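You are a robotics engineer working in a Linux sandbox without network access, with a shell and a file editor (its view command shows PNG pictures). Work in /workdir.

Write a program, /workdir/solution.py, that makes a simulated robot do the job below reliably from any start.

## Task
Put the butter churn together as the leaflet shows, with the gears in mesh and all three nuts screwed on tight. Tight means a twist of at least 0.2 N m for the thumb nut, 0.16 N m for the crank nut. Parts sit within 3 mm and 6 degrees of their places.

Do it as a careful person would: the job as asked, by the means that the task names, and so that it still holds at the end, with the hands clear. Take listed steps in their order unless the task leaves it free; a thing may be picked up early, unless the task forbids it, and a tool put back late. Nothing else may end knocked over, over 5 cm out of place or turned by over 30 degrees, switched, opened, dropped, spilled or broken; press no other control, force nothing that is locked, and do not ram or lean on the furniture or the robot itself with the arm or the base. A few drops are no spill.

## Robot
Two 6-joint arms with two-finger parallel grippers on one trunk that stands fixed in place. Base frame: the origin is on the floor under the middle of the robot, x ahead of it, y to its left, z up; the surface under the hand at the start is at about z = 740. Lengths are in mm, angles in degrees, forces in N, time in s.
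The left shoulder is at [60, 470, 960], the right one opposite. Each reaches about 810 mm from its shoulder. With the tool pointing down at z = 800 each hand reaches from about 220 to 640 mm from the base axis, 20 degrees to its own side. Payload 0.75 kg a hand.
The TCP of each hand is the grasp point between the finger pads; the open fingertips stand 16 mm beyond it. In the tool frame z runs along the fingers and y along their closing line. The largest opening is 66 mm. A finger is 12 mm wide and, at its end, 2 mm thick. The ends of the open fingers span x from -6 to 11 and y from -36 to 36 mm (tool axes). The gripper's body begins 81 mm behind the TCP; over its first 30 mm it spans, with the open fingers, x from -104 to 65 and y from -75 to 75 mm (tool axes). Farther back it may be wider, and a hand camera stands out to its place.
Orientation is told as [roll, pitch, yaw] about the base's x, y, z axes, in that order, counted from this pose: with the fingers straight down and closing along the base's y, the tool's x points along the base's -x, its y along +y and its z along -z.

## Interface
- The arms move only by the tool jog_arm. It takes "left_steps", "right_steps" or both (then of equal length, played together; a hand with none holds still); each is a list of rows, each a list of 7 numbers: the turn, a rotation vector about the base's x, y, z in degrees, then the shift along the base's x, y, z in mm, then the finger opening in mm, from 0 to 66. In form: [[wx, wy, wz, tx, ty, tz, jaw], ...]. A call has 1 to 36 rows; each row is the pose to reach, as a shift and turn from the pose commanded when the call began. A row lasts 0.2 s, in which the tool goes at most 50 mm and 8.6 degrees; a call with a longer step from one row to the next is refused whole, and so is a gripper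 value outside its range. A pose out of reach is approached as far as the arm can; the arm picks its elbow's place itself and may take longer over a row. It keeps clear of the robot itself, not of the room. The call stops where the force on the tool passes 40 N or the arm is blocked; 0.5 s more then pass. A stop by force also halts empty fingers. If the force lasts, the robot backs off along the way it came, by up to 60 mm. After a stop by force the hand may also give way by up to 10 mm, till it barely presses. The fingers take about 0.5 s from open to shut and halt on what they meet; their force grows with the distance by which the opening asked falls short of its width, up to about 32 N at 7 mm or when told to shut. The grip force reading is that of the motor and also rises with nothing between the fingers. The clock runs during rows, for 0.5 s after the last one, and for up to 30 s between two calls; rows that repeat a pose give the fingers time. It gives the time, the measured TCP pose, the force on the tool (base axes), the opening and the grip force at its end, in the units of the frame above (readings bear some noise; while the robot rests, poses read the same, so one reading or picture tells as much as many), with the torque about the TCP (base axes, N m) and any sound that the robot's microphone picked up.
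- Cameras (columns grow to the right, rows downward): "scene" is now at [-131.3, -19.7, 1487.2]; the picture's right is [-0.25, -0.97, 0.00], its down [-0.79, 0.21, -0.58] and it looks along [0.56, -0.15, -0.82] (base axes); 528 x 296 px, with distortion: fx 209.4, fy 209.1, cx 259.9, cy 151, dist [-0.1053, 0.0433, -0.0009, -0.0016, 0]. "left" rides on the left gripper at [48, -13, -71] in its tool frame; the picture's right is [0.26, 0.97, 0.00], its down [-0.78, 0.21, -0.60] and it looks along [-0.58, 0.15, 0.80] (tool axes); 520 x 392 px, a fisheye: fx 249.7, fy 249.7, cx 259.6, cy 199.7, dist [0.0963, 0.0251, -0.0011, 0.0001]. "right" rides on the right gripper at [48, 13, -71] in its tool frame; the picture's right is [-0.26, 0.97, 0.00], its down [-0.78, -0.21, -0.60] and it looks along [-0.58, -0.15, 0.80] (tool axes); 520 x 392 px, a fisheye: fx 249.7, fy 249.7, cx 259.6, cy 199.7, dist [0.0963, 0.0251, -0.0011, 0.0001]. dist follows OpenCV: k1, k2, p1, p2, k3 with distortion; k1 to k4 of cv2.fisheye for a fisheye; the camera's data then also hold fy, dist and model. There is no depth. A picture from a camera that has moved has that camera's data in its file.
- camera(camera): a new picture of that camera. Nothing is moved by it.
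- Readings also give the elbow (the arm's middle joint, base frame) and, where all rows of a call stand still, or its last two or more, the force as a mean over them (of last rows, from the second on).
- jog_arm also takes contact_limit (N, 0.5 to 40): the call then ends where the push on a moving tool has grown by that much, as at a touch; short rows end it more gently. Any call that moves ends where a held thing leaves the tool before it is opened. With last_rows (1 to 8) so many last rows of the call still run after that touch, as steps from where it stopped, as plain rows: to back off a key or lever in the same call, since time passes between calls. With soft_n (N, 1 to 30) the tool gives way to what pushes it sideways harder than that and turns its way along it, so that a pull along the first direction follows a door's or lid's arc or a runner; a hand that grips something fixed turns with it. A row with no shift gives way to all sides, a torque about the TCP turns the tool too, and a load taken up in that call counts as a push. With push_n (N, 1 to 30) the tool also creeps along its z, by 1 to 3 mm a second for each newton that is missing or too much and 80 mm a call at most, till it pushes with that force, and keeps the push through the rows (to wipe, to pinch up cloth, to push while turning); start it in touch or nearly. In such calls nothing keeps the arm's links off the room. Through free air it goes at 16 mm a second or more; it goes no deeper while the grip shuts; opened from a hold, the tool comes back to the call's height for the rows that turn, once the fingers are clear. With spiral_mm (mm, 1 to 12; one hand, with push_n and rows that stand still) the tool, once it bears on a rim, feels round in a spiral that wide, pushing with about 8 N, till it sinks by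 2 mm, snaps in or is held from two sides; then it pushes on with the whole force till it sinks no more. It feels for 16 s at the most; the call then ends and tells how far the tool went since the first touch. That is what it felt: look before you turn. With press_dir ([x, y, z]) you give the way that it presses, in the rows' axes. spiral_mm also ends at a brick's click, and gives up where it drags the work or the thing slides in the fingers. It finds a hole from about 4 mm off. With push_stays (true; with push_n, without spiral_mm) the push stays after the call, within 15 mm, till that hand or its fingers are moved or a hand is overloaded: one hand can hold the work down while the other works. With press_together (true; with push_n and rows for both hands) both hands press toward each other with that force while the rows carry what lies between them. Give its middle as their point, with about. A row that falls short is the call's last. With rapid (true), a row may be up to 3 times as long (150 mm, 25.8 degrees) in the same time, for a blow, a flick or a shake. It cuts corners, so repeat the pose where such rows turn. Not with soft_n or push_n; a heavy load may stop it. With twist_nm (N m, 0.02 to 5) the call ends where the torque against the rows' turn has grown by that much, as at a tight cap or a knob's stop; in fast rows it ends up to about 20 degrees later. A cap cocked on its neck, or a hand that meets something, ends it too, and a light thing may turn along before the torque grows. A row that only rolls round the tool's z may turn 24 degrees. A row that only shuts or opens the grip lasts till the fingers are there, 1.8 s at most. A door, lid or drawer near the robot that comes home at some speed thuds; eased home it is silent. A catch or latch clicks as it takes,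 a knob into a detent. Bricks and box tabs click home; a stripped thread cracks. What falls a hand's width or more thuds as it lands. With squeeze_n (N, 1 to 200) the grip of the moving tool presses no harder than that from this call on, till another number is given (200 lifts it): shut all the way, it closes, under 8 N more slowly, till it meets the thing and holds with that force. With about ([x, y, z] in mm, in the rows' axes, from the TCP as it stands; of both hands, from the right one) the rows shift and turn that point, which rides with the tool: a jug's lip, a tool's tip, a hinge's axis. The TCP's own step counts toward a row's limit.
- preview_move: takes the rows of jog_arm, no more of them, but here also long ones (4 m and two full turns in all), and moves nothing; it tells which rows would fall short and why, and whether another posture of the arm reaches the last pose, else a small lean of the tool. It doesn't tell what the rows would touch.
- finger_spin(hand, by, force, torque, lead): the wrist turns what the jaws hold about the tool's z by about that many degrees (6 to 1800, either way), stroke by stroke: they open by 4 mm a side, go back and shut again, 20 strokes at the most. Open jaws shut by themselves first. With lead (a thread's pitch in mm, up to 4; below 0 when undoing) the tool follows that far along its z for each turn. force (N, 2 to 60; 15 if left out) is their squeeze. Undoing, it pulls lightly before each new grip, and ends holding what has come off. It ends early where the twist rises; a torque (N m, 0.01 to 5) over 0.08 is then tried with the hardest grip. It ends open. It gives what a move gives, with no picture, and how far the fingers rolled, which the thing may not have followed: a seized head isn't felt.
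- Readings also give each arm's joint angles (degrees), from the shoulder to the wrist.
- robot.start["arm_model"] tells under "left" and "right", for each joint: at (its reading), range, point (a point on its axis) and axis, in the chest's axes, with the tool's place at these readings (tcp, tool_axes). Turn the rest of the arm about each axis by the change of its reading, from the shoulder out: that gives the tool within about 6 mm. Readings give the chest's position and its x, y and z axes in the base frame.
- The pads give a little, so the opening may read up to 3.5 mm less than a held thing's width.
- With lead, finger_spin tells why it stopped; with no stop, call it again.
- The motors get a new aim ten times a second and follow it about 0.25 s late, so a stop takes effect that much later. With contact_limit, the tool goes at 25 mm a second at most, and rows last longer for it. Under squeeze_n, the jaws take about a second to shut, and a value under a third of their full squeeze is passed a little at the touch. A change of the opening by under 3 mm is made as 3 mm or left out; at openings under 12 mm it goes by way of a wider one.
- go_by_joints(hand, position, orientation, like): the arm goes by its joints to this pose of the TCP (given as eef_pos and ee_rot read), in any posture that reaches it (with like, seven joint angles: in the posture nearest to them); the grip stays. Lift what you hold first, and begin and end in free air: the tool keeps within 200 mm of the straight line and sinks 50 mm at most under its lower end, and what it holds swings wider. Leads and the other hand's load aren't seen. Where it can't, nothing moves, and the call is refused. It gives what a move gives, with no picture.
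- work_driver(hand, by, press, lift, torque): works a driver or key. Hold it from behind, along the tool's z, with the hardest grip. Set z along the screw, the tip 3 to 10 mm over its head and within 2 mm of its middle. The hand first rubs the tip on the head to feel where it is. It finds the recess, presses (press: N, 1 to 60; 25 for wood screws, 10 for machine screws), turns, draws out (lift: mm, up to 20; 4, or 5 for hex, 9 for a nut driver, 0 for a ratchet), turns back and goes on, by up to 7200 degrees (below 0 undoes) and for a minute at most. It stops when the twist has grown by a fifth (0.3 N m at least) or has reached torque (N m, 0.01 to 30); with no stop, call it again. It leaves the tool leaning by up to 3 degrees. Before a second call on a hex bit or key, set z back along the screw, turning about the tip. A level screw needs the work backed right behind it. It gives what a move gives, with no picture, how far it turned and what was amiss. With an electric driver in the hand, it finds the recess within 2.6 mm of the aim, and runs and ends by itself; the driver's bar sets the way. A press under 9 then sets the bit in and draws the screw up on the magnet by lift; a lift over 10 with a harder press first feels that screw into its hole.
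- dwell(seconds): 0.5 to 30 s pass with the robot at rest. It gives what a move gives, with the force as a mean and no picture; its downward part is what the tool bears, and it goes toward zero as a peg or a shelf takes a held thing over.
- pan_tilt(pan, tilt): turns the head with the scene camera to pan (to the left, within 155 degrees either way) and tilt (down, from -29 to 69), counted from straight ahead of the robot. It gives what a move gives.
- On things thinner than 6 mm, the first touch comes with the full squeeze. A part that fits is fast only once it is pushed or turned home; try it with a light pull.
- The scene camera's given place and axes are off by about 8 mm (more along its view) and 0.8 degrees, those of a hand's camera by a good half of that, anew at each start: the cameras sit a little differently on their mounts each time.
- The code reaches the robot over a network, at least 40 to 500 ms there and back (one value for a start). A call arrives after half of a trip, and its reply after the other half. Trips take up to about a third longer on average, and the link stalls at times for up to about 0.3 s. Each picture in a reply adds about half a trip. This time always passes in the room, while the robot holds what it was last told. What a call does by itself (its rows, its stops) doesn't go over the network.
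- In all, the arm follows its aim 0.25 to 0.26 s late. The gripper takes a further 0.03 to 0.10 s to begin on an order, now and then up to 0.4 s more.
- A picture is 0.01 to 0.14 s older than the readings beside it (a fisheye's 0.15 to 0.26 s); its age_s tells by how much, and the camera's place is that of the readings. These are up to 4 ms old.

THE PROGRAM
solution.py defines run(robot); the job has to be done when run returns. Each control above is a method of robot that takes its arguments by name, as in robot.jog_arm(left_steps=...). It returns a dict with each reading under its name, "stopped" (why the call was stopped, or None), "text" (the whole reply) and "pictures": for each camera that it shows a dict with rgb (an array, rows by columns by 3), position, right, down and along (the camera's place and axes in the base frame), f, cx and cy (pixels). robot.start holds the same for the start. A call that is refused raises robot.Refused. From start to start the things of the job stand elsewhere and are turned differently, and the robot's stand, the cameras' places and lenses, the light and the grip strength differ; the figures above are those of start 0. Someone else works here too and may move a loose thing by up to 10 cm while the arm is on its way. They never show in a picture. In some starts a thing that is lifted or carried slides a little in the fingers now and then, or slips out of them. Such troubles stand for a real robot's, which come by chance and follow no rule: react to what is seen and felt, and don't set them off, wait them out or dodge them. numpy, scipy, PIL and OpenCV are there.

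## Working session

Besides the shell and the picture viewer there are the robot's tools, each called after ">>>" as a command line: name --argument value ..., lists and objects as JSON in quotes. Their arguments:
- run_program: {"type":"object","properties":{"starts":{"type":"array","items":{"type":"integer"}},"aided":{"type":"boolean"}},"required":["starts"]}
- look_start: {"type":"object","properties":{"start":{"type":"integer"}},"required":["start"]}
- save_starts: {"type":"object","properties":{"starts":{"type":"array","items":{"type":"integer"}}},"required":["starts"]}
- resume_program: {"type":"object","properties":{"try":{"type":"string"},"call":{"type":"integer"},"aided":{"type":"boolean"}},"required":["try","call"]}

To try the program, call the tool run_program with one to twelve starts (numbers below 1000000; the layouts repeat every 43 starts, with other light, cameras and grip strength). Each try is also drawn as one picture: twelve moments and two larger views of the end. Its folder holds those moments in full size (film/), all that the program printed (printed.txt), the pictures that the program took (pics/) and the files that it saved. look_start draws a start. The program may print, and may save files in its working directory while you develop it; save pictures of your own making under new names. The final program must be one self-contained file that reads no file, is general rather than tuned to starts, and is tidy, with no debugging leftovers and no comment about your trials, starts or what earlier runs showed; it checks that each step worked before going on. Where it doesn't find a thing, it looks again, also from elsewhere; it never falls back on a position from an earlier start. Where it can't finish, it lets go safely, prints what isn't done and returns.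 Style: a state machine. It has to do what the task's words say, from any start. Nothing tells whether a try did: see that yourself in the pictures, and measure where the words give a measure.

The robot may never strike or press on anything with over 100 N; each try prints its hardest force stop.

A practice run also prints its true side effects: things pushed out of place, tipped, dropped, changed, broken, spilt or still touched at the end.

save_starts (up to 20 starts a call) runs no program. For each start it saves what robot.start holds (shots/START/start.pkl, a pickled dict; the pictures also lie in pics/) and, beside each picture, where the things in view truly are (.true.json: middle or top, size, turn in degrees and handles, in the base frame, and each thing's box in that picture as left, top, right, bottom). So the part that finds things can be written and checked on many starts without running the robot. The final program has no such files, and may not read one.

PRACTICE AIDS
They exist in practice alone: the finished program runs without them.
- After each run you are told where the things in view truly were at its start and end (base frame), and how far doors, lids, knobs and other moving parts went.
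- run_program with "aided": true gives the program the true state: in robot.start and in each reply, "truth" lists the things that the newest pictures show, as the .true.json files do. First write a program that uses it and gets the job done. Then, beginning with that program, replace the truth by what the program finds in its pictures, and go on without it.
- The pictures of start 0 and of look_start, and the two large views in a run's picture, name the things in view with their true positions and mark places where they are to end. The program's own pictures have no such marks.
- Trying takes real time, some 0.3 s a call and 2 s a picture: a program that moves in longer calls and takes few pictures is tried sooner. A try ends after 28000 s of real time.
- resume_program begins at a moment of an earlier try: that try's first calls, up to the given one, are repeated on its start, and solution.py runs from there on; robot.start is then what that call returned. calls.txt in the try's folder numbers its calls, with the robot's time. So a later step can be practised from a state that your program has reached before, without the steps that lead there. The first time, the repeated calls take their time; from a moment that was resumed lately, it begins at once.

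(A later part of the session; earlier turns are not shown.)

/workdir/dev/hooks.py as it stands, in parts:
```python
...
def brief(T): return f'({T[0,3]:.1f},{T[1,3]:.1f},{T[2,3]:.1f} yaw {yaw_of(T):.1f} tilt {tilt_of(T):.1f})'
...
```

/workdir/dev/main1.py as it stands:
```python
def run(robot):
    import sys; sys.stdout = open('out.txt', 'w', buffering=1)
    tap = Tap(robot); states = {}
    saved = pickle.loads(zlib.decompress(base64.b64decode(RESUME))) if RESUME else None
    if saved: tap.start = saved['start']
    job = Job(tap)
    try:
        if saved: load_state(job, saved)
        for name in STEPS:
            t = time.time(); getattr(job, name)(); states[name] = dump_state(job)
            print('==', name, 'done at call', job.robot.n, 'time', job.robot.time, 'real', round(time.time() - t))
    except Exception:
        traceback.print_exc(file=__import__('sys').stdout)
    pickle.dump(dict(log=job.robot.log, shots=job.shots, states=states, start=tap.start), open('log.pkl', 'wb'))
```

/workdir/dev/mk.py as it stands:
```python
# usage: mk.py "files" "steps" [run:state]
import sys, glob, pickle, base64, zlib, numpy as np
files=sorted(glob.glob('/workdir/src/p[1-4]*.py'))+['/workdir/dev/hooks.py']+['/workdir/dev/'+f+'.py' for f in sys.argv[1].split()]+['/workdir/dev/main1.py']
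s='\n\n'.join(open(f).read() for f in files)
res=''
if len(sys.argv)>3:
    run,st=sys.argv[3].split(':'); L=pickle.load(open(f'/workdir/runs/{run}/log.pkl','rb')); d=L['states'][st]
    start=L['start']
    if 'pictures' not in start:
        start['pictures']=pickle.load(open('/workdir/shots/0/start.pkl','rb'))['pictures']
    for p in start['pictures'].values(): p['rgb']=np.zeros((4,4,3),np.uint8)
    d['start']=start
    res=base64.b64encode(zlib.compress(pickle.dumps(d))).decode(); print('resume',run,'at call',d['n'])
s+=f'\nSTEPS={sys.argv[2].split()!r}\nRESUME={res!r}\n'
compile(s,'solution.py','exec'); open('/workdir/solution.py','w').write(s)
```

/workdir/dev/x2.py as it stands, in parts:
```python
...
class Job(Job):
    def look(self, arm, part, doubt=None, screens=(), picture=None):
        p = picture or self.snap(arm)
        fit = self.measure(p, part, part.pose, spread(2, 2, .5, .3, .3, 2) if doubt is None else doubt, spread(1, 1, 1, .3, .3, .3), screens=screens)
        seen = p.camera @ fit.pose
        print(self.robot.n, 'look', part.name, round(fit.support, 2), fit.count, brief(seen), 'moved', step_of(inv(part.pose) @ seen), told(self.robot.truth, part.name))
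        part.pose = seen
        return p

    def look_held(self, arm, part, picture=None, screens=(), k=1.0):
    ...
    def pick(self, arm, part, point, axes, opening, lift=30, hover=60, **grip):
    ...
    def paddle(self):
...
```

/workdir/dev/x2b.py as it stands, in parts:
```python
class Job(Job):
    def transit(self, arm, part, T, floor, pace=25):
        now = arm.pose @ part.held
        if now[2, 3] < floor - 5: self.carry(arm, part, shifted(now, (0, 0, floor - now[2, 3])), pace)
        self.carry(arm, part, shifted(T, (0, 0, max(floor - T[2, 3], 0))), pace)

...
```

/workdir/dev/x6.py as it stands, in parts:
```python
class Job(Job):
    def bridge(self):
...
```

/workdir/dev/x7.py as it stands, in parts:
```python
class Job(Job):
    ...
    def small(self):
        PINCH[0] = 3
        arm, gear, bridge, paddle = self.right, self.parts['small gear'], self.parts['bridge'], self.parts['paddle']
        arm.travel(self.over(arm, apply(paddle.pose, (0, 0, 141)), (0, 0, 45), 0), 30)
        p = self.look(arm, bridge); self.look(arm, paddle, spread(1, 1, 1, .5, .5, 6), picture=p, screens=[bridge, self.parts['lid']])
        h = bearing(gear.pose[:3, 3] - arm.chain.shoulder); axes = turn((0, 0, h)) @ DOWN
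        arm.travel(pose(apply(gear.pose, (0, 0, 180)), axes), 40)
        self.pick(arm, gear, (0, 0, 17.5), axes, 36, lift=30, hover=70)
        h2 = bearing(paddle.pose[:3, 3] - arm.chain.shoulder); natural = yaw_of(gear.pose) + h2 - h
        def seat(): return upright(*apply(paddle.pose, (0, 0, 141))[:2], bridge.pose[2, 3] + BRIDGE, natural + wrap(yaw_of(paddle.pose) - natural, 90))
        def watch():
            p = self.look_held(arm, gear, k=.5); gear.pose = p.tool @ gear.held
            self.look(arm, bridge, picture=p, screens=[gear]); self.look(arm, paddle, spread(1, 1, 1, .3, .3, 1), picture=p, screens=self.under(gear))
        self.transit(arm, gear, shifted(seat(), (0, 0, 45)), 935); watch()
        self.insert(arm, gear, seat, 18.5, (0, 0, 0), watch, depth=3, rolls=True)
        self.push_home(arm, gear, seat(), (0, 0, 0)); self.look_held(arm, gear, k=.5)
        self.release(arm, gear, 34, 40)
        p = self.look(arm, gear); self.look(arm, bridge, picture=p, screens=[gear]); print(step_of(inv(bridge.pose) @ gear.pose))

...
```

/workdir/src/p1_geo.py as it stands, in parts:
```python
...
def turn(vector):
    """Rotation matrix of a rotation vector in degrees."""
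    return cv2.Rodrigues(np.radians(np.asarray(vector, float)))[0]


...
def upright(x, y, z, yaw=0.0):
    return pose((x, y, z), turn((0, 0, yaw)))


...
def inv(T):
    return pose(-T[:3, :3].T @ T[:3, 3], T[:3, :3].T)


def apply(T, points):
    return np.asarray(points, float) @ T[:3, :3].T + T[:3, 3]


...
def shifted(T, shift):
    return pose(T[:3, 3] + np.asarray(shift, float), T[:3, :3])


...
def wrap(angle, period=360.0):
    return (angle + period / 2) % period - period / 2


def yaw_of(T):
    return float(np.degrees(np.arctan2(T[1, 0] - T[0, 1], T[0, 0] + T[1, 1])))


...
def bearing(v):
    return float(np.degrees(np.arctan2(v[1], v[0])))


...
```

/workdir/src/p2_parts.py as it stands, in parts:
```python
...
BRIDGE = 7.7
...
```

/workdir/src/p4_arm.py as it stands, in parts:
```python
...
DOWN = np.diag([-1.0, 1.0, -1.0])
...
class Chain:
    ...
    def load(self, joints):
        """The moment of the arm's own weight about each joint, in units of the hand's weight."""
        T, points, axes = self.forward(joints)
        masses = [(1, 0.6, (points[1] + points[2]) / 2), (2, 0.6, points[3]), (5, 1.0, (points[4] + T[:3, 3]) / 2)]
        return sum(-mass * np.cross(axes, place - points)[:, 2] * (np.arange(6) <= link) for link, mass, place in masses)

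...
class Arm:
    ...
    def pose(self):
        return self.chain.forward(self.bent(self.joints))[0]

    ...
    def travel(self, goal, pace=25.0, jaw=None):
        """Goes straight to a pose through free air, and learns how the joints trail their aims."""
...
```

```bash
cd /workdir; grep -n "" runs/022_start0/out.txt | tail -60 | cut -c1-220
```

```text
82:431 look bridge 0.57 485 (296.0,-51.1,874.4 yaw 4.3 tilt 0.2) moved [ 0.22 -0.31  0.06  0.11  0.19 -0.13] [([288.0, -54.0], [873.0, 917.0], -87.0, 0)]
83:431 look paddle 0.74 43 (301.1,-45.5,759.0 yaw -142.9 tilt 1.0) moved [-7.33  0.4   1.58 -0.02  0.25 -0.07] [([298.0, -55.0], [758.0, 899.0], -143.0, 0)]
84:433 held small gear 0.65 265 change [ 0.08  0.04 -0.11  0.13  0.01  0.19] (300.3,-49.1,909.2 yaw 37.3 tilt 0.4) open 17.9 [([302.0, -52.0], [908.0, 925.0], -54.0, 1)]
85:433 look bridge 0.64 470 (295.8,-50.7,874.2 yaw 4.4 tilt 0.3) moved [-0.13  0.45 -0.17 -0.06  0.25  0.11] [([288.0, -54.0], [873.0, 917.0], -87.0, 0)]
86:433 look paddle 0.0 0 (302.7,-43.0,759.6 yaw -143.0 tilt 1.0) moved [-2.81 -1.05  0.5  -0.02  0.03 -0.17] [([298.0, -55.0], [758.0, 899.0], -143.0, 0)]
87:435 held small gear 0.64 265 change [ 0.07 -0.02 -0.16 -0.08 -0.08  0.31] (304.4,-45.5,906.9 yaw 36.8 tilt 0.1) open 17.9 [([307.0, -48.0], [906.0, 923.0], -55.0, 1)]
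88:435 look bridge 0.55 455 (295.8,-50.9,874.2 yaw 4.3 tilt 0.5) moved [-0.05 -0.29 -0.05  0.02  0.18 -0.09] [([288.0, -54.0], [873.0, 917.0], -87.0, 0)]
89:435 look paddle 0.51 67 (298.8,-44.6,758.6 yaw -142.8 tilt 1.6) moved [ 4.09 -1.   -0.97 -0.66 -0.11  0.24] [([298.0, -55.0], [758.0, 899.0], -143.0, 0)]
90:  hover 435 [ -3.55  -2.6  -25.04   0.01   0.09   0.42]
91:  peck 0 436 [  0.24  -1.39 -18.06   1.19  -1.23   0.52] depth 0.4 [-4.9 -8.1  2.1] [] [([303.0, -50.0], [898.0, 917.0], -55.0, 3)]
92:437 held small gear 0.59 268 change [-0.04 -0.03  0.02 -0.13  0.05 -0.43] (300.6,-46.8,900.0 yaw 36.3 tilt 1.8) open 17.9 [([303.0, -50.0], [898.0, 917.0], -55.0, 3)]
93:437 look bridge 0.59 459 (295.7,-50.8,873.9 yaw 4.6 tilt 0.6) moved [-0.06  0.11 -0.23 -0.01  0.16  0.26] [([288.0, -54.0], [873.0, 917.0], -87.0, 0)]
94:437 look paddle 0.0 0 (300.8,-44.9,758.9 yaw -142.9 tilt 1.7) moved [-1.42  1.37  0.3  -0.06 -0.   -0.05] [([298.0, -54.0], [758.0, 899.0], -143.0, 0)]
95:  peck 1 438 [ -0.05  -2.32 -18.03   1.24  -0.64   0.15] depth 0.5 [-4.5 -7.9  3.5] [] [([305.0, -49.0], [898.0, 917.0], -54.0, 2)]
96:  peck 2 439 [  0.02  -0.96 -18.05   1.57  -0.71  -0.03] depth 0.5 [-2.7 -4.9  5.2] [] [([305.0, -50.0], [898.0, 917.0], -54.0, 2)]
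97:  peck 3 440 [ -0.27  -0.98 -18.08   1.68  -0.55   2.87] depth 0.4 [-2.2 -1.8  7.3] [] [([305.0, -50.0], [898.0, 917.0], -57.0, 2)]
98:441 held small gear 0.64 266 change [ 0.04  0.03 -0.04 -0.01 -0.11  0.18] (303.2,-47.4,899.7 yaw 34.5 tilt 1.7) open 17.9 [([305.0, -50.0], [898.0, 917.0], -57.0, 2)]
99:441 look bridge 0.59 435 (295.7,-50.8,873.9 yaw 4.6 tilt 0.7) moved [-0.   -0.   -0.08 -0.1   0.05 -0.04] [([288.0, -54.0], [873.0, 917.0], -87.0, 0)]
100:441 look paddle 0.52 21 (300.7,-44.2,758.9 yaw -142.9 tilt 1.7) moved [-0.31 -0.57 -0.01  0.01 -0.   -0.04] [([298.0, -54.0], [758.0, 899.0], -143.0, 0)]
101:  peck 4 442 [  0.05   0.21 -18.01   1.75  -0.78  -2.93] depth 0.5 [-3.5 -7.2  5.8] [] [([305.0, -51.0], [898.0, 917.0], -51.0, 3)]
102:  peck 5 443 [ -0.03  -0.41 -18.12   1.66  -0.4    5.75] depth 0.4 [0.4 0.8 7.5] [] [([305.0, -50.0], [898.0, 917.0], -60.0, 2)]
103:  peck 6 444 [  0.87   1.45 -18.29   1.68  -0.88  -5.64] depth 0.2 [-3.9 -5.2  6.2] [] [([304.0, -52.0], [898.0, 917.0], -48.0, 3)]
104:445 held small gear 0.61 266 change [ 0.07  0.02 -0.11 -0.    0.07 -0.19] (302.0,-49.2,899.7 yaw 42.6 tilt 2.0) open 17.9 [([304.0, -52.0], [898.0, 917.0], -48.0, 3)]
105:445 look bridge 0.58 467 (295.4,-50.8,873.8 yaw 4.5 tilt 0.6) moved [-0.28  0.03 -0.11  0.21  0.02 -0.08] [([288.0, -54.0], [873.0, 917.0], -87.0, 0)]
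106:445 look paddle 0.0 0 (300.7,-44.2,758.9 yaw -142.9 tilt 1.7) moved [-0.  0.  0. -0.  0.  0.] [([298.0, -54.0], [758.0, 899.0], -143.0, 0)]
107:  peck 7 446 [ -0.41  -0.73 -18.02   1.54  -0.55  -0.37] depth 0.5 [-1.2 -2.5  7.1] [] [([306.0, -50.0], [898.0, 917.0], -53.0, 2)]
108:  peck 8 447 [  0.35   0.24 -18.11   1.85  -0.75   0.06] depth 0.4 [-2.7 -5.4  6.9] [] [([305.0, -51.0], [898.0, 917.0], -54.0, 3)]
109:  peck 9 448 [ -0.05  -0.22 -18.12   1.66  -0.52   2.83] depth 0.4 [-3.1 -3.4  7.7] [] [([305.0, -51.0], [898.0, 917.0], -57.0, 2)]
110:449 held small gear 0.62 266 change [-0.02 -0.06  0.02 -0.12 -0.06  0.34] (302.9,-47.7,899.6 yaw 34.6 tilt 1.8) open 17.9 [([305.0, -51.0], [898.0, 917.0], -57.0, 2)]
111:449 look bridge 0.61 431 (295.5,-50.7,873.7 yaw 4.6 tilt 0.7) moved [ 0.15  0.16 -0.02 -0.11  0.07  0.12] [([288.0, -54.0], [873.0, 917.0], -87.0, 0)]
112:449 look paddle 0.52 21 (300.4,-44.3,758.7 yaw -142.8 tilt 1.7) moved [ 0.22 -0.13 -0.16  0.   -0.01  0.05] [([298.0, -55.0], [758.0, 899.0], -143.0, 0)]
113:  peck 10 450 [ -0.32   0.25 -18.16   1.78  -0.58  -2.64] depth 0.3 [-4.9 -7.1  6.3] [] [([305.0, -51.0], [898.0, 917.0], -51.0, 3)]
114:  peck 11 451 [ -0.31  -0.78 -18.16   1.85  -0.39   5.76] depth 0.3 [-4.2 -7.8  7.2] [] [([305.0, -50.0], [898.0, 917.0], -60.0, 3)]
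115:  peck 12 452 [  0.28   0.63 -18.13   1.79  -0.81  -5.83] depth 0.4 [-3.3 -5.8  7.3] [] [([305.0, -52.0], [898.0, 917.0], -48.0, 3)]
116:453 held small gear 0.56 266 change [ 0.04  0.02 -0.06  0.02  0.1  -0.22] (302.3,-48.4,899.5 yaw 42.8 tilt 2.0) open 17.9 [([305.0, -52.0], [898.0, 917.0], -48.0, 3)]
117:453 look bridge 0.59 470 (295.5,-50.6,873.7 yaw 4.5 tilt 0.9) moved [-0.01  0.04 -0.01  0.15  0.16 -0.12] [([288.0, -54.0], [873.0, 917.0], -87.0, 0)]
118:453 look paddle 0.0 0 (300.4,-44.3,758.7 yaw -142.8 tilt 1.7) moved [-0. -0.  0. -0. -0. -0.] [([298.0, -55.0], [758.0, 899.0], -143.0, 0)]
119:  peck 13 454 [ -0.27  -0.04 -18.     1.79  -0.62  -0.12] depth 0.5 [-3.7 -6.7  6.1] [] [([305.0, -51.0], [898.0, 917.0], -54.0, 3)]
120:  peck 14 455 [  0.67   0.6  -17.99   2.04  -0.78  -0.1 ] depth 0.5 [-4.5 -6.5  7.2] [] [([304.0, -52.0], [898.0, 917.0], -54.0, 3)]
121:  peck 15 456 [  0.6    0.05 -17.97   2.02  -0.79   3.11] depth 0.5 [-4.3 -7.4  6. ] [] [([304.0, -51.0], [898.0, 917.0], -57.0, 3)]
122:457 held small gear 0.63 266 change [-0.07 -0.06 -0.03 -0.23  0.17  0.37] (301.9,-48.0,899.4 yaw 34.4 tilt 2.4) open 17.9 [([304.0, -51.0], [898.0, 917.0], -57.0, 3)]
123:457 look bridge 0.58 427 (295.5,-50.5,873.9 yaw 4.5 tilt 0.8) moved [-0.03  0.09  0.12 -0.11 -0.09  0.02] [([288.0, -54.0], [873.0, 917.0], -87.0, 0)]
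124:457 look paddle 0.0 0 (300.4,-44.3,758.7 yaw -142.8 tilt 1.7) moved [ 0. -0.  0.  0. -0. -0.] [([298.0, -54.0], [758.0, 899.0], -143.0, 0)]
125:  peck 16 458 [ -0.62  -0.5  -17.97   1.93  -0.57  -2.7 ] depth 0.5 [-3.4 -6.7  7.2] [] [([305.0, -50.0], [898.0, 917.0], -51.0, 3)]
126:  peck 17 459 [ -0.27  -0.55 -17.97   1.91  -0.34   5.68] depth 0.5 [-2.4 -4.6  7. ] [] [([305.0, -50.0], [898.0, 917.0], -60.0, 2)]
127:  peck 18 460 [ -0.05   0.38 -17.86   2.15  -0.8   -5.78] depth 0.6 [-4.2 -8.7  7.2] [] [([305.0, -51.0], [898.0, 917.0], -48.0, 3)]
128:461 held small gear 0.53 267 change [ 0.06  0.03 -0.04 -0.    0.08 -0.26] (302.6,-48.1,899.4 yaw 42.7 tilt 2.4) open 17.9 [([305.0, -51.0], [898.0, 917.0], -48.0, 3)]
129:461 look bridge 0.57 473 (295.6,-50.7,873.6 yaw 4.6 tilt 0.9) moved [ 0.05 -0.2  -0.26  0.11  0.08  0.07] [([288.0, -54.0], [873.0, 917.0], -87.0, 0)]
130:461 look paddle 0.47 17 (301.6,-45.4,758.7 yaw -142.9 tilt 1.6) moved [-0.28  1.67  0.02  0.06  0.02 -0.02] [([298.0, -54.0], [757.0, 900.0], -143.0, 1)]
131:  peck 19 462 [  0.22  -0.9  -18.02   2.15  -0.46  -0.28] depth 0.5 [ 0.1 -0.3  8.7] [] [([305.0, -51.0], [898.0, 917.0], -54.0, 3)]
132:Traceback (most recent call last):
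133:  File "solution.py", line 1400, in run
134:    t = time.time(); getattr(job, name)(); states[name] = dump_state(job)
135:                     ~~~~~~~~~~~~~~~~~~^^
136:  File "solution.py", line 1330, in small
137:    self.insert(arm, gear, seat, 18.5, (0, 0, 0), watch, depth=3, rolls=True)
138:    ~~~~~~~~~~~^^^^^^^^^^^^^^^^^^^^^^^^^^^^^^^^^^^^^^^^^^^^^^^^^^^^^^^^^^^^^^
139:  File "solution.py", line 1200, in insert
140:    raise Trouble('not in')
141:<run_path>.Trouble: not in
```

```bash
cd /workdir; sed -n 60,81p runs/022_start0/out.txt | cut -c1-200
python3 - <<'E'
import re
s=open('dev/x7.py').read()
old=s[s.index("        h = bearing(gear.pose[:3, 3] - arm.chain.shoulder); axes = turn((0, 0, h)) @ DOWN\n        arm.travel(pose(apply(gear.pose, (0, 0, 180))"):s.index("        self.transit(arm, gear, shifted(seat(), (0, 0, 45)), 935); watch()")]
new='''        shaft = inv(bridge.pose) @ paddle.pose @ pose((0, 0, 141)); print('shaft', brief(shaft))
        h = bearing(gear.pose[:3, 3] - arm.chain.shoulder); axes = turn((0, 0, h)) @ DOWN
        arm.travel(pose(apply(gear.pose, (0, 0, 180)), axes), 40)
        self.pick(arm, gear, (0, 0, 17.5), axes, 36, lift=30, hover=70)
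        h2 = bearing(paddle.pose[:3, 3] - arm.chain.shoulder); natural = yaw_of(gear.pose) + h2 - h
        def seat(): return upright(*apply(bridge.pose, (*np.clip(shaft[:2, 3], -1, 1), BRIDGE)), natural + wrap(yaw_of(bridge.pose @ shaft) - natural, 90))
        def watch():
            p = self.look_held(arm, gear, k=.5); gear.pose = p.tool @ gear.held
            self.look(arm, bridge, picture=p, screens=[gear])
'''
s=s.replace(old,new); open('dev/x7.py','w').write(s)
E
python3 dev/mk.py "x1 x2 x2b x5 x6 x7" "small large crank nut3 spin3" 022_start0:spin2
```

```text
378 fwd j5 159.4 slack [ 0.03  0.35  0.77 -0.41 -0.25  0.61] twist -0.177 tip [311.65  15.29 890.76] tilt 1.4 open 26.2 [] [([884.0, 899.0], -63.0)] 1112
385 shut j5 -159.4 slack [ 0.08  0.09 -0.16 -0.13  0.24  0.08] twist -0.016 tip [311.27  14.7  889.31] tilt 0.8 open 26.8 [] [([884.0, 899.0], -63.0)] 1112
386 fwd j5 159.5 slack [ 0.18 -0.06 -0.01 -0.33  0.14  0.59] twist -0.153 tip [311.51  14.68 888.65] tilt 1.0 open 26.8 [] [([883.0, 898.0], -23.0)] 1430
393 shut j5 -159.7 slack [ 0.03  0.83  0.17 -0.04  0.08  0.18] twist -0.122 tip [311.62  15.36 889.61] tilt 1.2 open 26.8 [] [([883.0, 898.0], -23.0)] 1430
394 fwd j5 159.5 slack [ 0.08  0.67  0.22 -0.24  0.15  0.69] twist -0.133 tip [311.55  15.76 888.36] tilt 1.4 open 26.2 [] [([882.0, 897.0], 23.0)] 1750
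404 shut j5 -159.2 slack [ 0.02  0.57  0.29 -0.2  -0.27  0.02] twist 0.054 tip [311.77  15.14 887.93] tilt 0.7 open 26.6 [] [([882.0, 897.0], 23.0)] 1750
405 fwd j5 -14.5 slack [ 0.01  0.53  0.25 -0.19 -0.19  0.5 ] twist -0.138 tip [311.76  15.26 887.33] tilt 0.7 open 26.6 [] [([881.0, 896.0], -123.0)] 1894
406 fwd j5 129.1 slack [ 0.16  1.29  0.89 -0.18 -0.01  0.07] twist 0.18 tip [311.77  15.33 887.02] tilt 0.7 open 26.2 ['stopped in row 30 (right hand): the torque grew by the amoun'] [([881.0, 896.0],
407 tight2 j5 129.6 slack [ 0.12  1.25  0.95 -0.11 -0.06  1.52] twist -0.433 tip [311.69  15.42 887.04] tilt 0.7 open 26.2 [] [([881.0, 896.0], 91.0)] 2038
408 tight2 j5 131.5 slack [ 0.11  1.33  0.82 -0.08  0.08  1.71] twist -0.502 tip [311.7   15.45 887.05] tilt 0.6 open 26.2 [] [([881.0, 896.0], 89.0)] 2038
410 open j5 131.4 slack [ 0.    0.21  0.53 -0.04  0.1   0.08] twist 0.1 tip [312.92  18.12 891.81] tilt 0.7 open 40.3 [] [([881.0, 896.0], 89.0)] 2038
412 look first thumb nut 0.94 186 (311.6,14.2,881.5 yaw -0.0 tilt 0.1) moved [-0.22 -0.85 -0.38  0.05  0.07 -0.  ] [([315.0, 12.0], [881.0, 896.0], 89.0, 0), ([323.0, -115.0], [881.0, 896.0], -13.0, 0
== spin2 done at call 413 time 775.7 real 62
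415 look bridge 0.62 614 (295.7,-50.8,874.3 yaw 4.5 tilt 0.4) moved [ 1.14 -0.2  -1.21 -0.14  0.33  0.26] [([288.0, -54.0], [873.0, 917.0], -87.0, 0)]
415 look paddle 0.69 98 (295.0,-49.6,757.5 yaw -142.8 tilt 0.9) moved [ 0.61 -0.81 -0.18 -0.22  0.5   0.1 ] [([298.0, -55.0], [758.0, 899.0], -143.0, 0)]
418 look small gear 0.67 460 (538.7,-207.4,745.6 yaw 1.0 tilt 0.1) moved [ 0.71  4.57 -0.41  0.04 -0.13  1.03] [([538.0, -212.0], [746.0, 763.0], -90.0, 0)]
420 look small gear 0.71 465 (538.4,-207.1,745.1 yaw 0.8 tilt 0.1) moved [-0.33  0.36 -0.52 -0.06 -0.   -0.24] [([538.0, -212.0], [746.0, 763.0], -90.0, 0)]
[ 2.25 -1.11 -3.68  0.04 -0.29 -0.08]
settled 4 [ 0.54 -0.19  0.59  0.38  0.16 -0.34]
grip 17.9 32.1 [ 1.15  0.16  0.5   0.45 -0.02 -0.33] []
428 held small gear 0.77 267 change [ 0.21  0.49 -0.07 -0.02 -0.62  0.35] (540.3,-206.3,775.3 yaw 1.1 tilt 0.9) open 17.9 [([540.0, -211.0], [776.0, 793.0], -90.0, 0)]
431 held small gear 0.6 268 change [-0.1  -0.02  0.07 -0.33  0.06  0.06] (295.0,-51.0,938.3 yaw 37.8 tilt 0.3) open 17.9 [([297.0, -54.0], [937.0, 954.0], -53.0, 1)]
resume 022_start0 at call 413
```

>>> resume_program --try "022_start0" --call 413 --aided true

```text
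start 0: the program ran to its end; ended at 1138 s after 172 calls; force stops 0; side effects: none; picture: runs/023_start0/film.png
truly, at the start (base frame, mm): churn frame middle [523.0, -60.0, 814.0], turned -90.0 degrees; churn jar middle [591.0, 101.0, 796.0], turned -90.0 degrees; churn paddle middle [589.0, 348.0, 817.0], turned -90.0 degrees; churn lid middle [589.0, 234.0, 759.0], turned -90.0 degrees; churn bridge middle [578.0, -280.0, 768.0], turned -90.0 degrees; small gear middle [538.0, -212.0, 754.0], turned -90.0 degrees; large gear middle [456.0, -228.0, 760.0], turned -90.0 degrees; crank middle [263.0, -429.0, 757.0], turned 99.0 degrees; thumb nut middle [593.0, -408.0, 753.0], turned -90.0 degrees; thumb nut middle [547.0, -394.0, 753.0], turned 178.0 degrees; crank nut middle [445.0, -313.0, 755.0], turned 26.0 degrees; enamel tray middle [518.0, -310.0, 747.0], turned -90.0 degrees; enamel tray middle [589.0, 220.0, 750.0], turned -90.0 degrees; butter churn leaflet middle [748.0, -60.0, 873.0], turned -90.0 degrees
truly, at the end (base frame, mm): churn frame middle [297.0, -53.0, 814.0], turned -87.0 degrees; churn jar middle [298.0, -54.0, 802.0], turned -131.0 degrees; churn paddle middle [297.0, -54.0, 829.0], turned -146.0 degrees; churn lid middle [298.0, -54.0, 859.0], turned -135.0 degrees; churn bridge middle [288.0, -54.0, 895.0], turned -87.0 degrees; small gear middle [297.0, -54.0, 890.0], turned -54.0 degrees; large gear middle [255.0, -57.0, 895.0], turned -54.0 degrees; crank middle [258.0, -55.0, 919.0], turned 36.0 degrees; thumb nut middle [315.0, 12.0, 888.0], turned 89.0 degrees; thumb nut middle [323.0, -115.0, 888.0], turned -13.0 degrees; crank nut middle [255.0, -56.0, 919.0], turned -54.0 degrees; coffee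 jug middle [627.0, 600.0, 975.0], turned 0.0 degrees; enamel tray middle [590.0, 219.0, 750.0], turned -89.0 degrees; enamel tray middle [518.0, -310.0, 747.0], turned -90.0 degrees
```

```bash
cd /workdir; grep -v -E "^[0-9]+ (look|held)" runs/023_start0/out.txt | cut -c1-250
```

```text
shaft (0.9,-0.8,23.6 yaw -149.0 tilt 1.4)
[-0.34 -2.26 -6.91 -0.18  0.49 -0.11]
settled 7 [ 0.14 -0.11 -0.39  0.55  0.02 -0.31]
grip 17.9 32.4 [ 0.96  0.27 -0.27  0.67 -0.25 -0.29] []
  hover 441 [  0.31   0.14 -22.22   0.14  -0.33   0.09]
  peck 0 442 [  0.14  -0.66 -11.82   0.76  -0.64   0.06] depth 6.7 [-3.  -5.3  0.4] [] [([299.0, -54.0], [893.0, 910.0], -56.0, 1)]
  home 443 [ 0.59 -1.43 -0.4   1.58 -1.21  0.04] [-5.9 -8.3  3.1] [] [([299.0, -53.0], [881.0, 899.0], -56.0, 2)]
  home 444 [ 0.62 -1.69 -0.3   1.67 -1.26  0.05] [-6.1 -9.1  5.7] [] [([299.0, -53.0], [881.0, 899.0], -56.0, 2)]
released [-0.98 -1.24 -1.91 -0.08  0.06  0.03] [([297.0, -54.0], [881.0, 899.0], -56.0, 1)]
[-0.2  -0.53  8.07 -1.32  0.76 30.29]
== small done at call 449 time 834.5 real 30
[-0.52 -0.46 -5.24 -0.04  0.17  0.01]
settled 4 [ 0.46  0.11  0.46  0.25 -0.25 -0.  ]
grip 23.4 31.9 [ 0.18 -0.22  0.38  0.12 -0.21 -0.  ] []
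  hover 470 [  0.06  -0.68 -41.34  -0.     0.07  -1.2 ]
  peck 0 471 [  0.19   0.81 -31.39   1.19  -0.27  -1.31] depth 4.8 [-1.1 -3.9  0.2] [] [([256.0, -56.0], [910.0, 940.0], -54.0, 2)]
  slide [ 0.97  1.19 -4.38  1.37 -0.35 -1.41] [-1.2 -0.1  0.5] []
  home 473 [ 1.01  0.88 -1.48  1.36 -0.36 -1.44] [0.4 2.3 9.7] [] [([255.0, -56.0], [880.0, 911.0], -54.0, 2)]
  home 474 [ 1.01  0.88 -1.48  1.36 -0.36 -1.44] [-1.1 -3.4  8.7] [] [([255.0, -56.0], [880.0, 911.0], -54.0, 2)]
released [-0.38 -0.77 -0.01 -0.27  0.14 -0.02] [([255.0, -57.0], [881.0, 909.0], -54.0, 0)]
[-43.14  -0.53   9.54  -0.36   0.44  33.11]
== large done at call 479 time 882.5 real 26
[ 3.68  0.79 -3.83 -0.06 -0.31 -0.18]
settled 5 [ 0.44  0.29 -0.6   0.22 -0.68  0.11]
grip 28.9 32.1 [ 0.43  0.29 -0.7   0.22 -0.68  0.11] []
  hover 501 [ -0.32  -0.42 -12.15  -0.6   -0.82  -0.34]
  peck 0 502 [ 0.8   0.87 -1.48  0.05 -1.4  -0.3 ] depth 5.2 [-0.4 -0.5  4.7] [] [([258.0, -55.0], [902.0, 937.0], 36.0, 0)]
  home 503 [ 0.46  0.33 -1.45 -0.12 -1.5  -0.3 ] [-2.3 -2.7  8.9] [] [([258.0, -55.0], [902.0, 937.0], 36.0, 0)]
released [-0.31 -0.13 -0.51 -0.05  0.09 -0.  ] [([258.0, -55.0], [902.0, 936.0], 36.0, 0)]
[-0.88 -0.35 22.27  0.88  0.12  0.3 ]
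== crank done at call 508 time 932.6 real 23
[ 1.51  0.58 -4.39  0.11 -0.12  0.14]
settled 8 [-0.4  -0.07 -0.84  0.04  0.38 -0.01]
grip 24.7 32.1 [-0.09  0.06 -0.43  0.06  0.28 -0.01] []
[253.64 -53.64 918.64] [253.61 -53.48 917.61]
[253.75 -53.52 918.57] [253.7  -52.7  917.72]
[253.09 -53.7  918.6 ] [253.26 -52.8  917.44]
  hover 533 [ -0.17  -0.05 -13.71  -0.23  -0.93  -0.2 ]
  peck 0 534 [-0.88 -2.21 -8.78 -0.12 -1.13 -0.22] depth 0.0 [-2.4 -6.4  2.3] [] [([256.0, -54.0], [917.0, 935.0], 69.0, 1)]
[253.19 -53.8  918.51] [253.53 -52.65 917.14]
  peck 1 536 [ 0.61 -0.21 -8.52  0.31 -1.34 -0.17] depth 0.3 [-2.9 -5.5  5.9] [] [([255.0, -56.0], [917.0, 935.0], 69.0, 0)]
== nut3 done at call 537 time 982.8 real 25
538 fwd j5 159.6 slack [-0.1   1.12  0.34  0.07 -0.8   0.45] twist -0.159 tip [253.03 -53.77 923.91] tilt 0.4 open 24.5 [] [([916.0, 934.0], -85.0)] 154
544 shut j5 -159.6 slack [ 0.04 -0.87  0.12 -0.09 -0.17  0.04] twist 0.005 tip [253.01 -52.88 926.32] tilt 0.7 open 24.9 [] [([916.0, 934.0], -85.0)] 154
545 fwd j5 159.6 slack [-0.04 -0.81 -0.15  0.05  0.15  0.46] twist -0.139 tip [252.86 -52.93 925.46] tilt 0.9 open 24.9 [] [([915.0, 933.0], -44.0)] 473
549 shut j5 -159.9 slack [ 0.11 -0.01  0.16 -0.1  -0.2  -0.2 ] twist 0.009 tip [253.33 -53.05 926.24] tilt 0.8 open 24.3 [] [([915.0, 933.0], -44.0)] 473
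550 fwd j5 80.3 slack [-0.01 -0.06  0.1  -0.   -0.25  0.61] twist -0.179 tip [252.56 -53.29 925.44] tilt 0.7 open 24.3 [] [([914.0, 932.0], 77.0)] 713
551 fwd j5 160.3 slack [ 0.05 -0.08  0.08 -0.06 -0.08  0.31] twist -0.121 tip [253.03 -52.96 925.24] tilt 0.8 open 24.3 [] [([914.0, 932.0], -3.0)] 793
557 shut j5 -159.7 slack [ 0.01  0.03  0.04  0.09 -0.23  0.07] twist -0.009 tip [252.74 -53.56 925.43] tilt 0.5 open 24.7 [] [([914.0, 932.0], -3.0)] 793
558 fwd j5 9.9 slack [ 0.03  0.07 -0.15 -0.02  0.09  0.46] twist -0.074 tip [252.7  -53.19 924.82] tilt 0.6 open 24.7 [] [([913.0, 931.0], -173.0)] 963
559 fwd j5 160.0 slack [ 0.08 -0.04 -0.07 -0.05 -0.13  0.4 ] twist -0.115 tip [252.8  -53.78 924.39] tilt 0.4 open 24.7 [] [([913.0, 931.0], 37.0)] 1113
564 shut j5 -159.6 slack [-0.02  0.54  0.15 -0.06 -0.2  -0.04] twist 0.034 tip [252.15 -54.04 924.15] tilt 0.1 open 24.9 [] [([913.0, 931.0], 37.0)] 1113
565 fwd j5 9.7 slack [ 0.03  0.42  0.21 -0.02  0.19  0.64] twist -0.143 tip [253.33 -52.7  923.48] tilt 0.2 open 24.9 [] [([912.0, 930.0], -133.0)] 1282
566 fwd j5 160.0 slack [ 0.08  0.36  0.2  -0.09 -0.15  0.65] twist -0.193 tip [252.93 -54.06 922.93] tilt 0.2 open 24.9 [] [([912.0, 930.0], 77.0)] 1433
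570 shut j5 -159.8 slack [-0.02  0.09  0.03 -0.03  0.08 -0.28] twist 0.005 tip [252.92 -53.5  923.84] tilt 0.1 open 24.5 [] [([912.0, 930.0], 77.0)] 1433
571 fwd j5 9.4 slack [-0.02  0.08 -0.07 -0.06  0.21  0.45] twist -0.121 tip [252.8  -53.48 923.23] tilt 0.1 open 24.5 [] [([911.0, 929.0], -92.0)] 1602
572 fwd j5 160.1 slack [-0.04 -0.02 -0.05 -0.04  0.17  0.36] twist -0.141 tip [252.71 -53.53 922.53] tilt 0.1 open 24.5 [] [([911.0, 929.0], 118.0)] 1752
576 shut j5 -159.6 slack [-0.02  0.06 -0.    0.1   0.03 -0.47] twist 0.101 tip [252.94 -53.5  922.96] tilt 0.0 open 24.7 [] [([911.0, 929.0], 118.0)] 1752
577 fwd j5 7.8 slack [ 0.11  1.15  0.63 -0.06  0.02  0.04] twist 0.315 tip [252.6  -53.61 922.43] tilt 0.1 open 24.5 ['stopped in row 35 (right hand): the torque grew by the amoun'] [([910.0, 928.0], -50.0)] 1920
578 tight2 j5 8.1 slack [0.06 1.13 0.65 0.04 0.02 1.67] twist -0.314 tip [252.62 -53.5  922.46] tilt 0.1 open 24.5 [] [([910.0, 928.0], -50.0)] 1920
579 tight2 j5 10.0 slack [0.03 1.14 0.62 0.09 0.06 1.83] twist -0.385 tip [252.54 -53.5  922.37] tilt 0.1 open 24.5 [] [([910.0, 928.0], -52.0)] 1920
580 tight2 j5 12.1 slack [0.01 1.16 0.59 0.13 0.09 1.7 ] twist -0.41 tip [252.55 -53.49 922.38] tilt 0.1 open 24.5 [] [([910.0, 928.0], -54.0)] 1920
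582 open j5 11.5 slack [ 0.03  0.17  0.27  0.   -0.07  0.62] twist 0.067 tip [253.27 -52.47 925.11] tilt 0.4 open 34.6 [] [([910.0, 928.0], -54.0)] 1920
== spin3 done at call 585 time 1138.3 real 115
```

View /workdir/runs/023_start0/film.png

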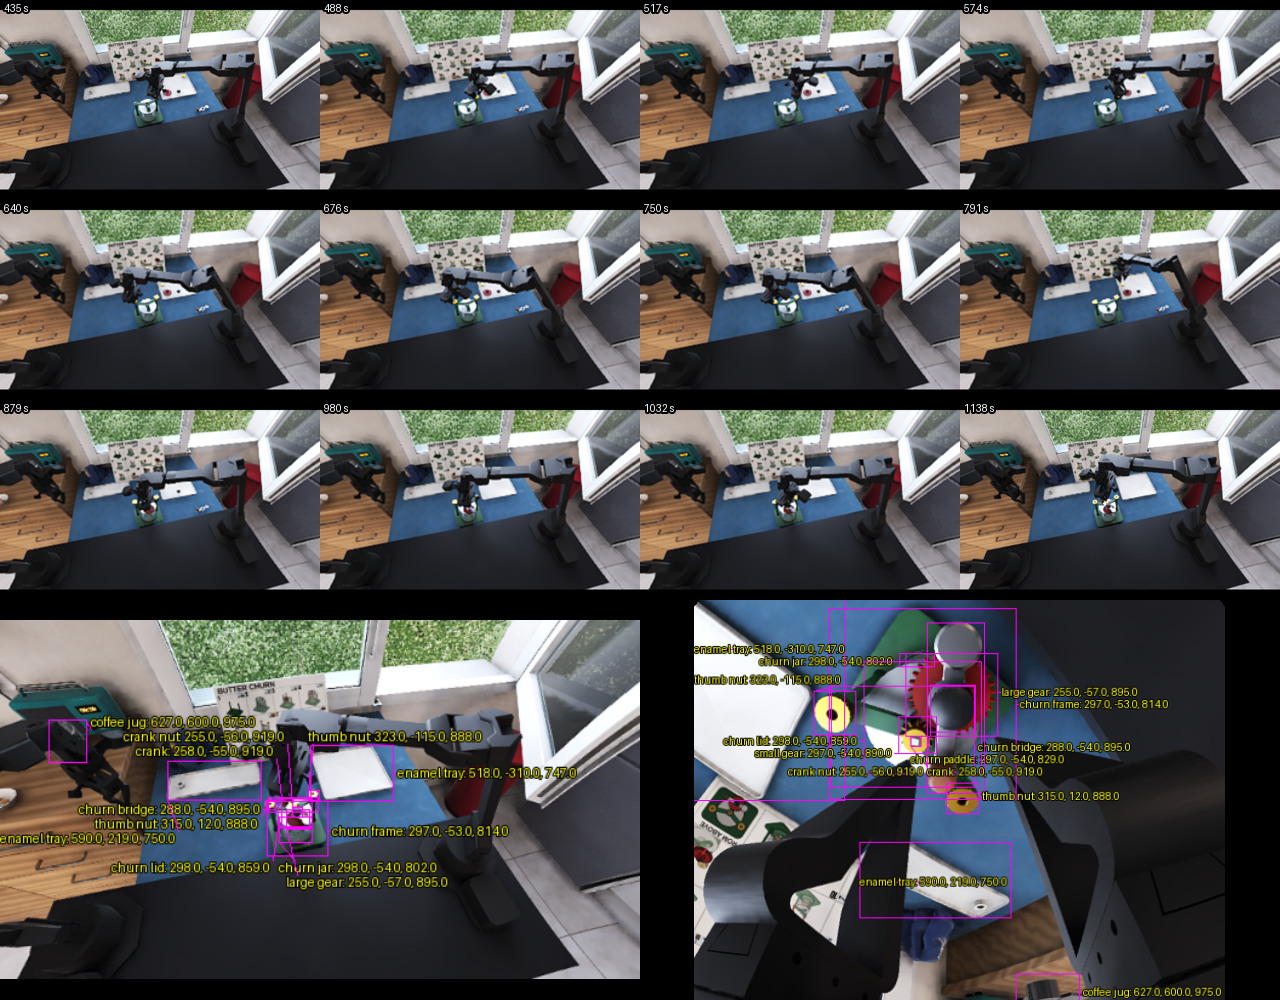

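```bash
cd /workdir
cd dev; python3 - <<'E'
from lib import *
import collections
for s in range(20):
    st=pickle.load(open(f'/workdir/shots/{s}/start.pkl','rb'))
    T={}
    for f in glob.glob(f'/workdir/shots/{s}/**/*.true.json',recursive=True):
        for t in json.load(open(f))['things']: T[(t['name'],tuple(np.round(t['centre'][:2])))]=t
    print(s,'L',np.round(st['left_eef_pos']).astype(int),'R',np.round(st['right_eef_pos']).astype(int),'head',st['head pan, tilt'], [(tuple(int(v) for v in t['centre'][:2]),[int(v) for v in t['size']],int(t['yaw'])) for k,t in T.items() if 'tray' in k[0]], [k[0] for k in T if not any(w in k[0] for w in ('churn','gear','nut','crank','tray'))])
print(st['arm_model']['right']['range']); print([t for k,t in T.items() if 'leaflet' in k[0]])
E
```

```text
0 L [351  27 956] R [ 354 -272 1033] head [-14.6, 54.9] [((518, -310), [270, 245, 14], -90), ((589, 220), [355, 118, 20], -90)] []
1 L [ 342  698 1048] R [ 371 -192 1015] head [9.1, 47.3] [((518, -210), [270, 245, 14], -90)] ['tablet dish', 'coffee jug', 'right buffet top drawer', 'radio volume knob']
2 L [ 348  691 1052] R [ 367 -199 1025] head [5.2, 53.1] [((517, -210), [270, 245, 14], -90)] ['coffee jug', 'tablet dish', 'radio volume knob', 'radio tuning knob']
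3 L [ 317  159 1078] R [ 312 -165 1057] head [11.9, 43.4] [((518, -160), [270, 245, 14], -90)] []
4 L [388 151 957] R [ 308 -174 1064] head [10.5, 55.6] [((589, 320), [355, 118, 20], -90), ((518, -210), [270, 245, 14], -90)] []
5 L [350 686 957] R [ 346 -235 1065] head [11.1, 38.3] [((518, -210), [270, 245, 14], -90)] ['tablet dish', 'coffee jug', 'right buffet top drawer', 'radio volume knob']
6 L [347  61 957] R [ 424 -333 1069] head [9.5, 55.1] [((518, -310), [270, 245, 14], -90), ((589, 220), [355, 118, 20], -90)] []
7 L [ 427  756 1011] R [ 306 -177 1059] head [12.5, 41.7] [] ['tablet dish', 'coffee jug', 'right buffet top drawer', 'radio volume knob', 'radio tuning knob']
8 L [ 364  668 1027] R [ 422 -273 1031] head [-6.1, 49.7] [((518, -260), [270, 245, 14], -90)] ['tablet dish', 'coffee jug', 'right buffet top drawer', 'radio volume knob']
9 L [ 333  118 1012] R [ 324 -141 1049] head [5.2, 41.8] [((518, -210), [270, 245, 14], -90), ((589, 320), [355, 118, 20], -90)] []
10 L [ 330  126 1006] R [ 364 -204 1007] head [6.6, 56.0] [((518, -210), [270, 245, 14], -90), ((589, 320), [355, 118, 20], -90)] []
11 L [ 380  640 1035] R [ 404 -360 1044] head [15.0, 44.8] [((518, -310), [270, 245, 14], -90)] ['tablet dish', 'coffee jug', 'right buffet top drawer', 'radio volume knob']
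12 L [351  25 956] R [ 366 -340  991] head [1.0, 43.7] [((518, -310), [270, 245, 14], -90), ((589, 220), [355, 118, 20], -90)] []
13 L [422 759 997] R [ 416 -247 1018] head [17.3, 48.3] [((518, -210), [270, 245, 14], -90)] ['tablet dish', 'coffee jug', 'right buffet top drawer', 'radio volume knob']
14 L [ 347  692 1058] R [ 316 -158 1030] head [-10.2, 54.6] [((518, -210), [270, 245, 14], -90)] ['coffee jug', 'tablet dish', 'right buffet top drawer', 'radio volume knob']
15 L [ 346   68 1030] R [ 352 -292  989] head [-11.9, 57.8] [((518, -310), [270, 245, 14], -90), ((564, 266), [355, 118, 20], -92)] []
16 L [348  57 956] R [ 447 -331 1007] head [10.6, 38.1] [((518, -260), [270, 245, 14], -90), ((589, 270), [355, 118, 20], -90)] []
17 L [ 344  697 1072] R [ 323 -142 1000] head [16.6, 51.8] [((518, -210), [270, 245, 14], -90)] ['coffee jug', 'tablet dish', 'radio volume knob', 'right buffet top drawer']
18 L [428 757 999] R [ 371 -190  992] head [-5.2, 49.0] [((518, -210), [270, 245, 14], -90)] ['tablet dish', 'coffee jug', 'right buffet top drawer', 'radio volume knob']
19 L [386 159 958] R [ 409 -269 1013] head [-1.3, 48.7] [((518, -210), [270, 245, 14], -90), ((589, 320), [355, 118, 20], -90)] []
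[[-175.0, 175.0], [-104.0, 70.0], [0.0, 0.0], [2.0, 178.0], [-175.0, 175.0], [-105.0, 126.0], [-175.0, 175.0]]
[{'name': 'butter churn leaflet', 'centre': [748.0, 40.0, 873.0], 'size': [420.0, 193.0, 265.0], 'yaw': -90.0, 'tilt': 0, 'foot_top_z': [740.0, 1005.0], 'box': [-12, 218, 258, 454]}]
```

```bash
cd /workdir; grep -E "lower|released|look paddle|held paddle" runs/011_start0/out.txt | cut -c1-200 | tail -22
```

```text
122 held paddle 0.76 577 change [-0.18  0.08 -0.11  0.07  0.04 -0.29] (291.8,-49.0,882.6 yaw -143.2 tilt 0.2) open 8.7 [([294.0, -54.0], [881.0, 1023.0], -144.0, 0)]
124 held paddle 0.75 575 change [-0.06  0.06 -0.11  0.04  0.04 -0.08] (293.9,-47.1,779.0 yaw -142.6 tilt 0.2) open 8.7 [([295.0, -52.0], [778.0, 920.0], -143.0, 0)]
   lower 135 2.0 [  0.18  -1.52 -18.51  -0.22   0.42   0.23] [ 1.7 -3.9 -3.2] [] [([296.0, -52.0], [773.0, 915.0], -144.0, 0)]
   lower 136 4.0 [ -1.87   1.69 -19.35   0.43   0.69  -0.06] [ 0.7 -1.4  1.8] [] [([297.0, -54.0], [774.0, 916.0], -143.0, 1)]
   lower 137 6.0 [ -0.5    1.62 -17.25   0.49   0.34  -0.72] [ 1.3 -1.2  3.5] [] [([297.0, -54.0], [772.0, 914.0], -143.0, 0)]
   lower 138 3.894568939761257 [ -1.78   0.54 -16.78   0.21   0.7    0.01] [ 1.5 -2.9  1.8] [] [([297.0, -53.0], [771.0, 913.0], -143.0, 1)]
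   lower 139 5.894568939761257 [ -1.55   1.03 -15.36   0.34   0.65  -0.04] [ 0.5 -1.7  2.7] [] [([297.0, -53.0], [770.0, 912.0], -143.0, 1)]
   lower 140 4.476489008668523 [ -1.38   0.73 -15.07   0.25   0.61  -0.05] [-1.4  2.1  1.1] [] [([297.0, -53.0], [769.0, 912.0], -143.0, 1)]
   lower 141 6.476489008668523 [ -0.34  -0.56 -10.81  -0.08   0.37  -0.01] [-2.7  6.4  0.6] [] [([296.0, -52.0], [766.0, 907.0], -143.0, 0)]
   lower 142 2.217285788941581 [  0.66   2.54 -10.45   0.47   0.1   -0.41] [-3.1  6.5  0.4] [] [([296.0, -55.0], [765.0, 907.0], -143.0, 0)]
   lower 143 4.217285788941581 [-0.82 -0.75 -8.46 -0.26  0.3  -0.31] [-3.8 10.5 -0.4] [] [([297.0, -53.0], [763.0, 905.0], -143.0, 0)]
   lower 144 2.233086149455403 [-0.85  0.25 -7.16 -0.13  0.27 -0.67] [-4.   8.3  0.1] [] [([297.0, -53.0], [762.0, 903.0], -143.0, 0)]
   lower 145 2.0 [-1.49  1.86 -7.33  0.15  0.39 -0.67] [-1.7  2.8  2.5] [] [([297.0, -54.0], [762.0, 904.0], -143.0, 0)]
   lower 146 4.0 [-0.54  0.75 -4.96 -0.09  0.18 -0.63] [-3.   5.1  1.3] [] [([297.0, -54.0], [760.0, 901.0], -143.0, 0)]
   lower 147 2.0 [ 0.11  0.03 -4.48 -0.24  0.02 -0.7 ] [-4.   8.2  0.3] [] [([296.0, -53.0], [759.0, 901.0], -143.0, 0)]
   lower 148 4.0 [-0.21  0.36 -3.11 -0.37  0.06 -0.64] [-4.7 11.1  2.7] [] [([296.0, -54.0], [758.0, 900.0], -143.0, 0)]
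   lower 149 2.6343665955458846 [-0.85  0.88 -3.3  -0.32  0.18 -0.37] [-2.5  4.3  1.8] [] [([297.0, -54.0], [758.0, 900.0], -143.0, 0)]
   lower 150 4.634366595545885 [-0.84  1.26 -3.18 -0.19  0.13 -0.53] [-3.9  9.5  3.7] [] [([297.0, -54.0], [758.0, 900.0], -143.0, 0)]
   lower 151 6.634366595545885 [-1.03  2.16 -3.18 -0.09  0.17 -0.53] [-4.2  8.5  5.6] [] [([297.0, -55.0], [757.0, 900.0], -143.0, 1)]
152 held paddle 0.73 579 change [-0.68 -0.96  0.01 -0.47  0.37 -0.35] (296.0,-49.5,758.9 yaw -142.4 tilt 0.7) open 8.7 [([297.0, -55.0], [757.0, 900.0], -143.0, 1)]
released [-1.07 -0.03 -0.23 -0.11  0.26  0.09] [([297.0, -54.0], [758.0, 899.0], -143.0, 0)]
156 look paddle 0.77 630 (296.3,-49.0,758.8 yaw -142.3 tilt 0.3) moved [-0.56 -0.21 -0.2   0.35 -0.29  0.01] [([297.0, -54.0], [758.0, 899.0], -143.0, 0)]
```

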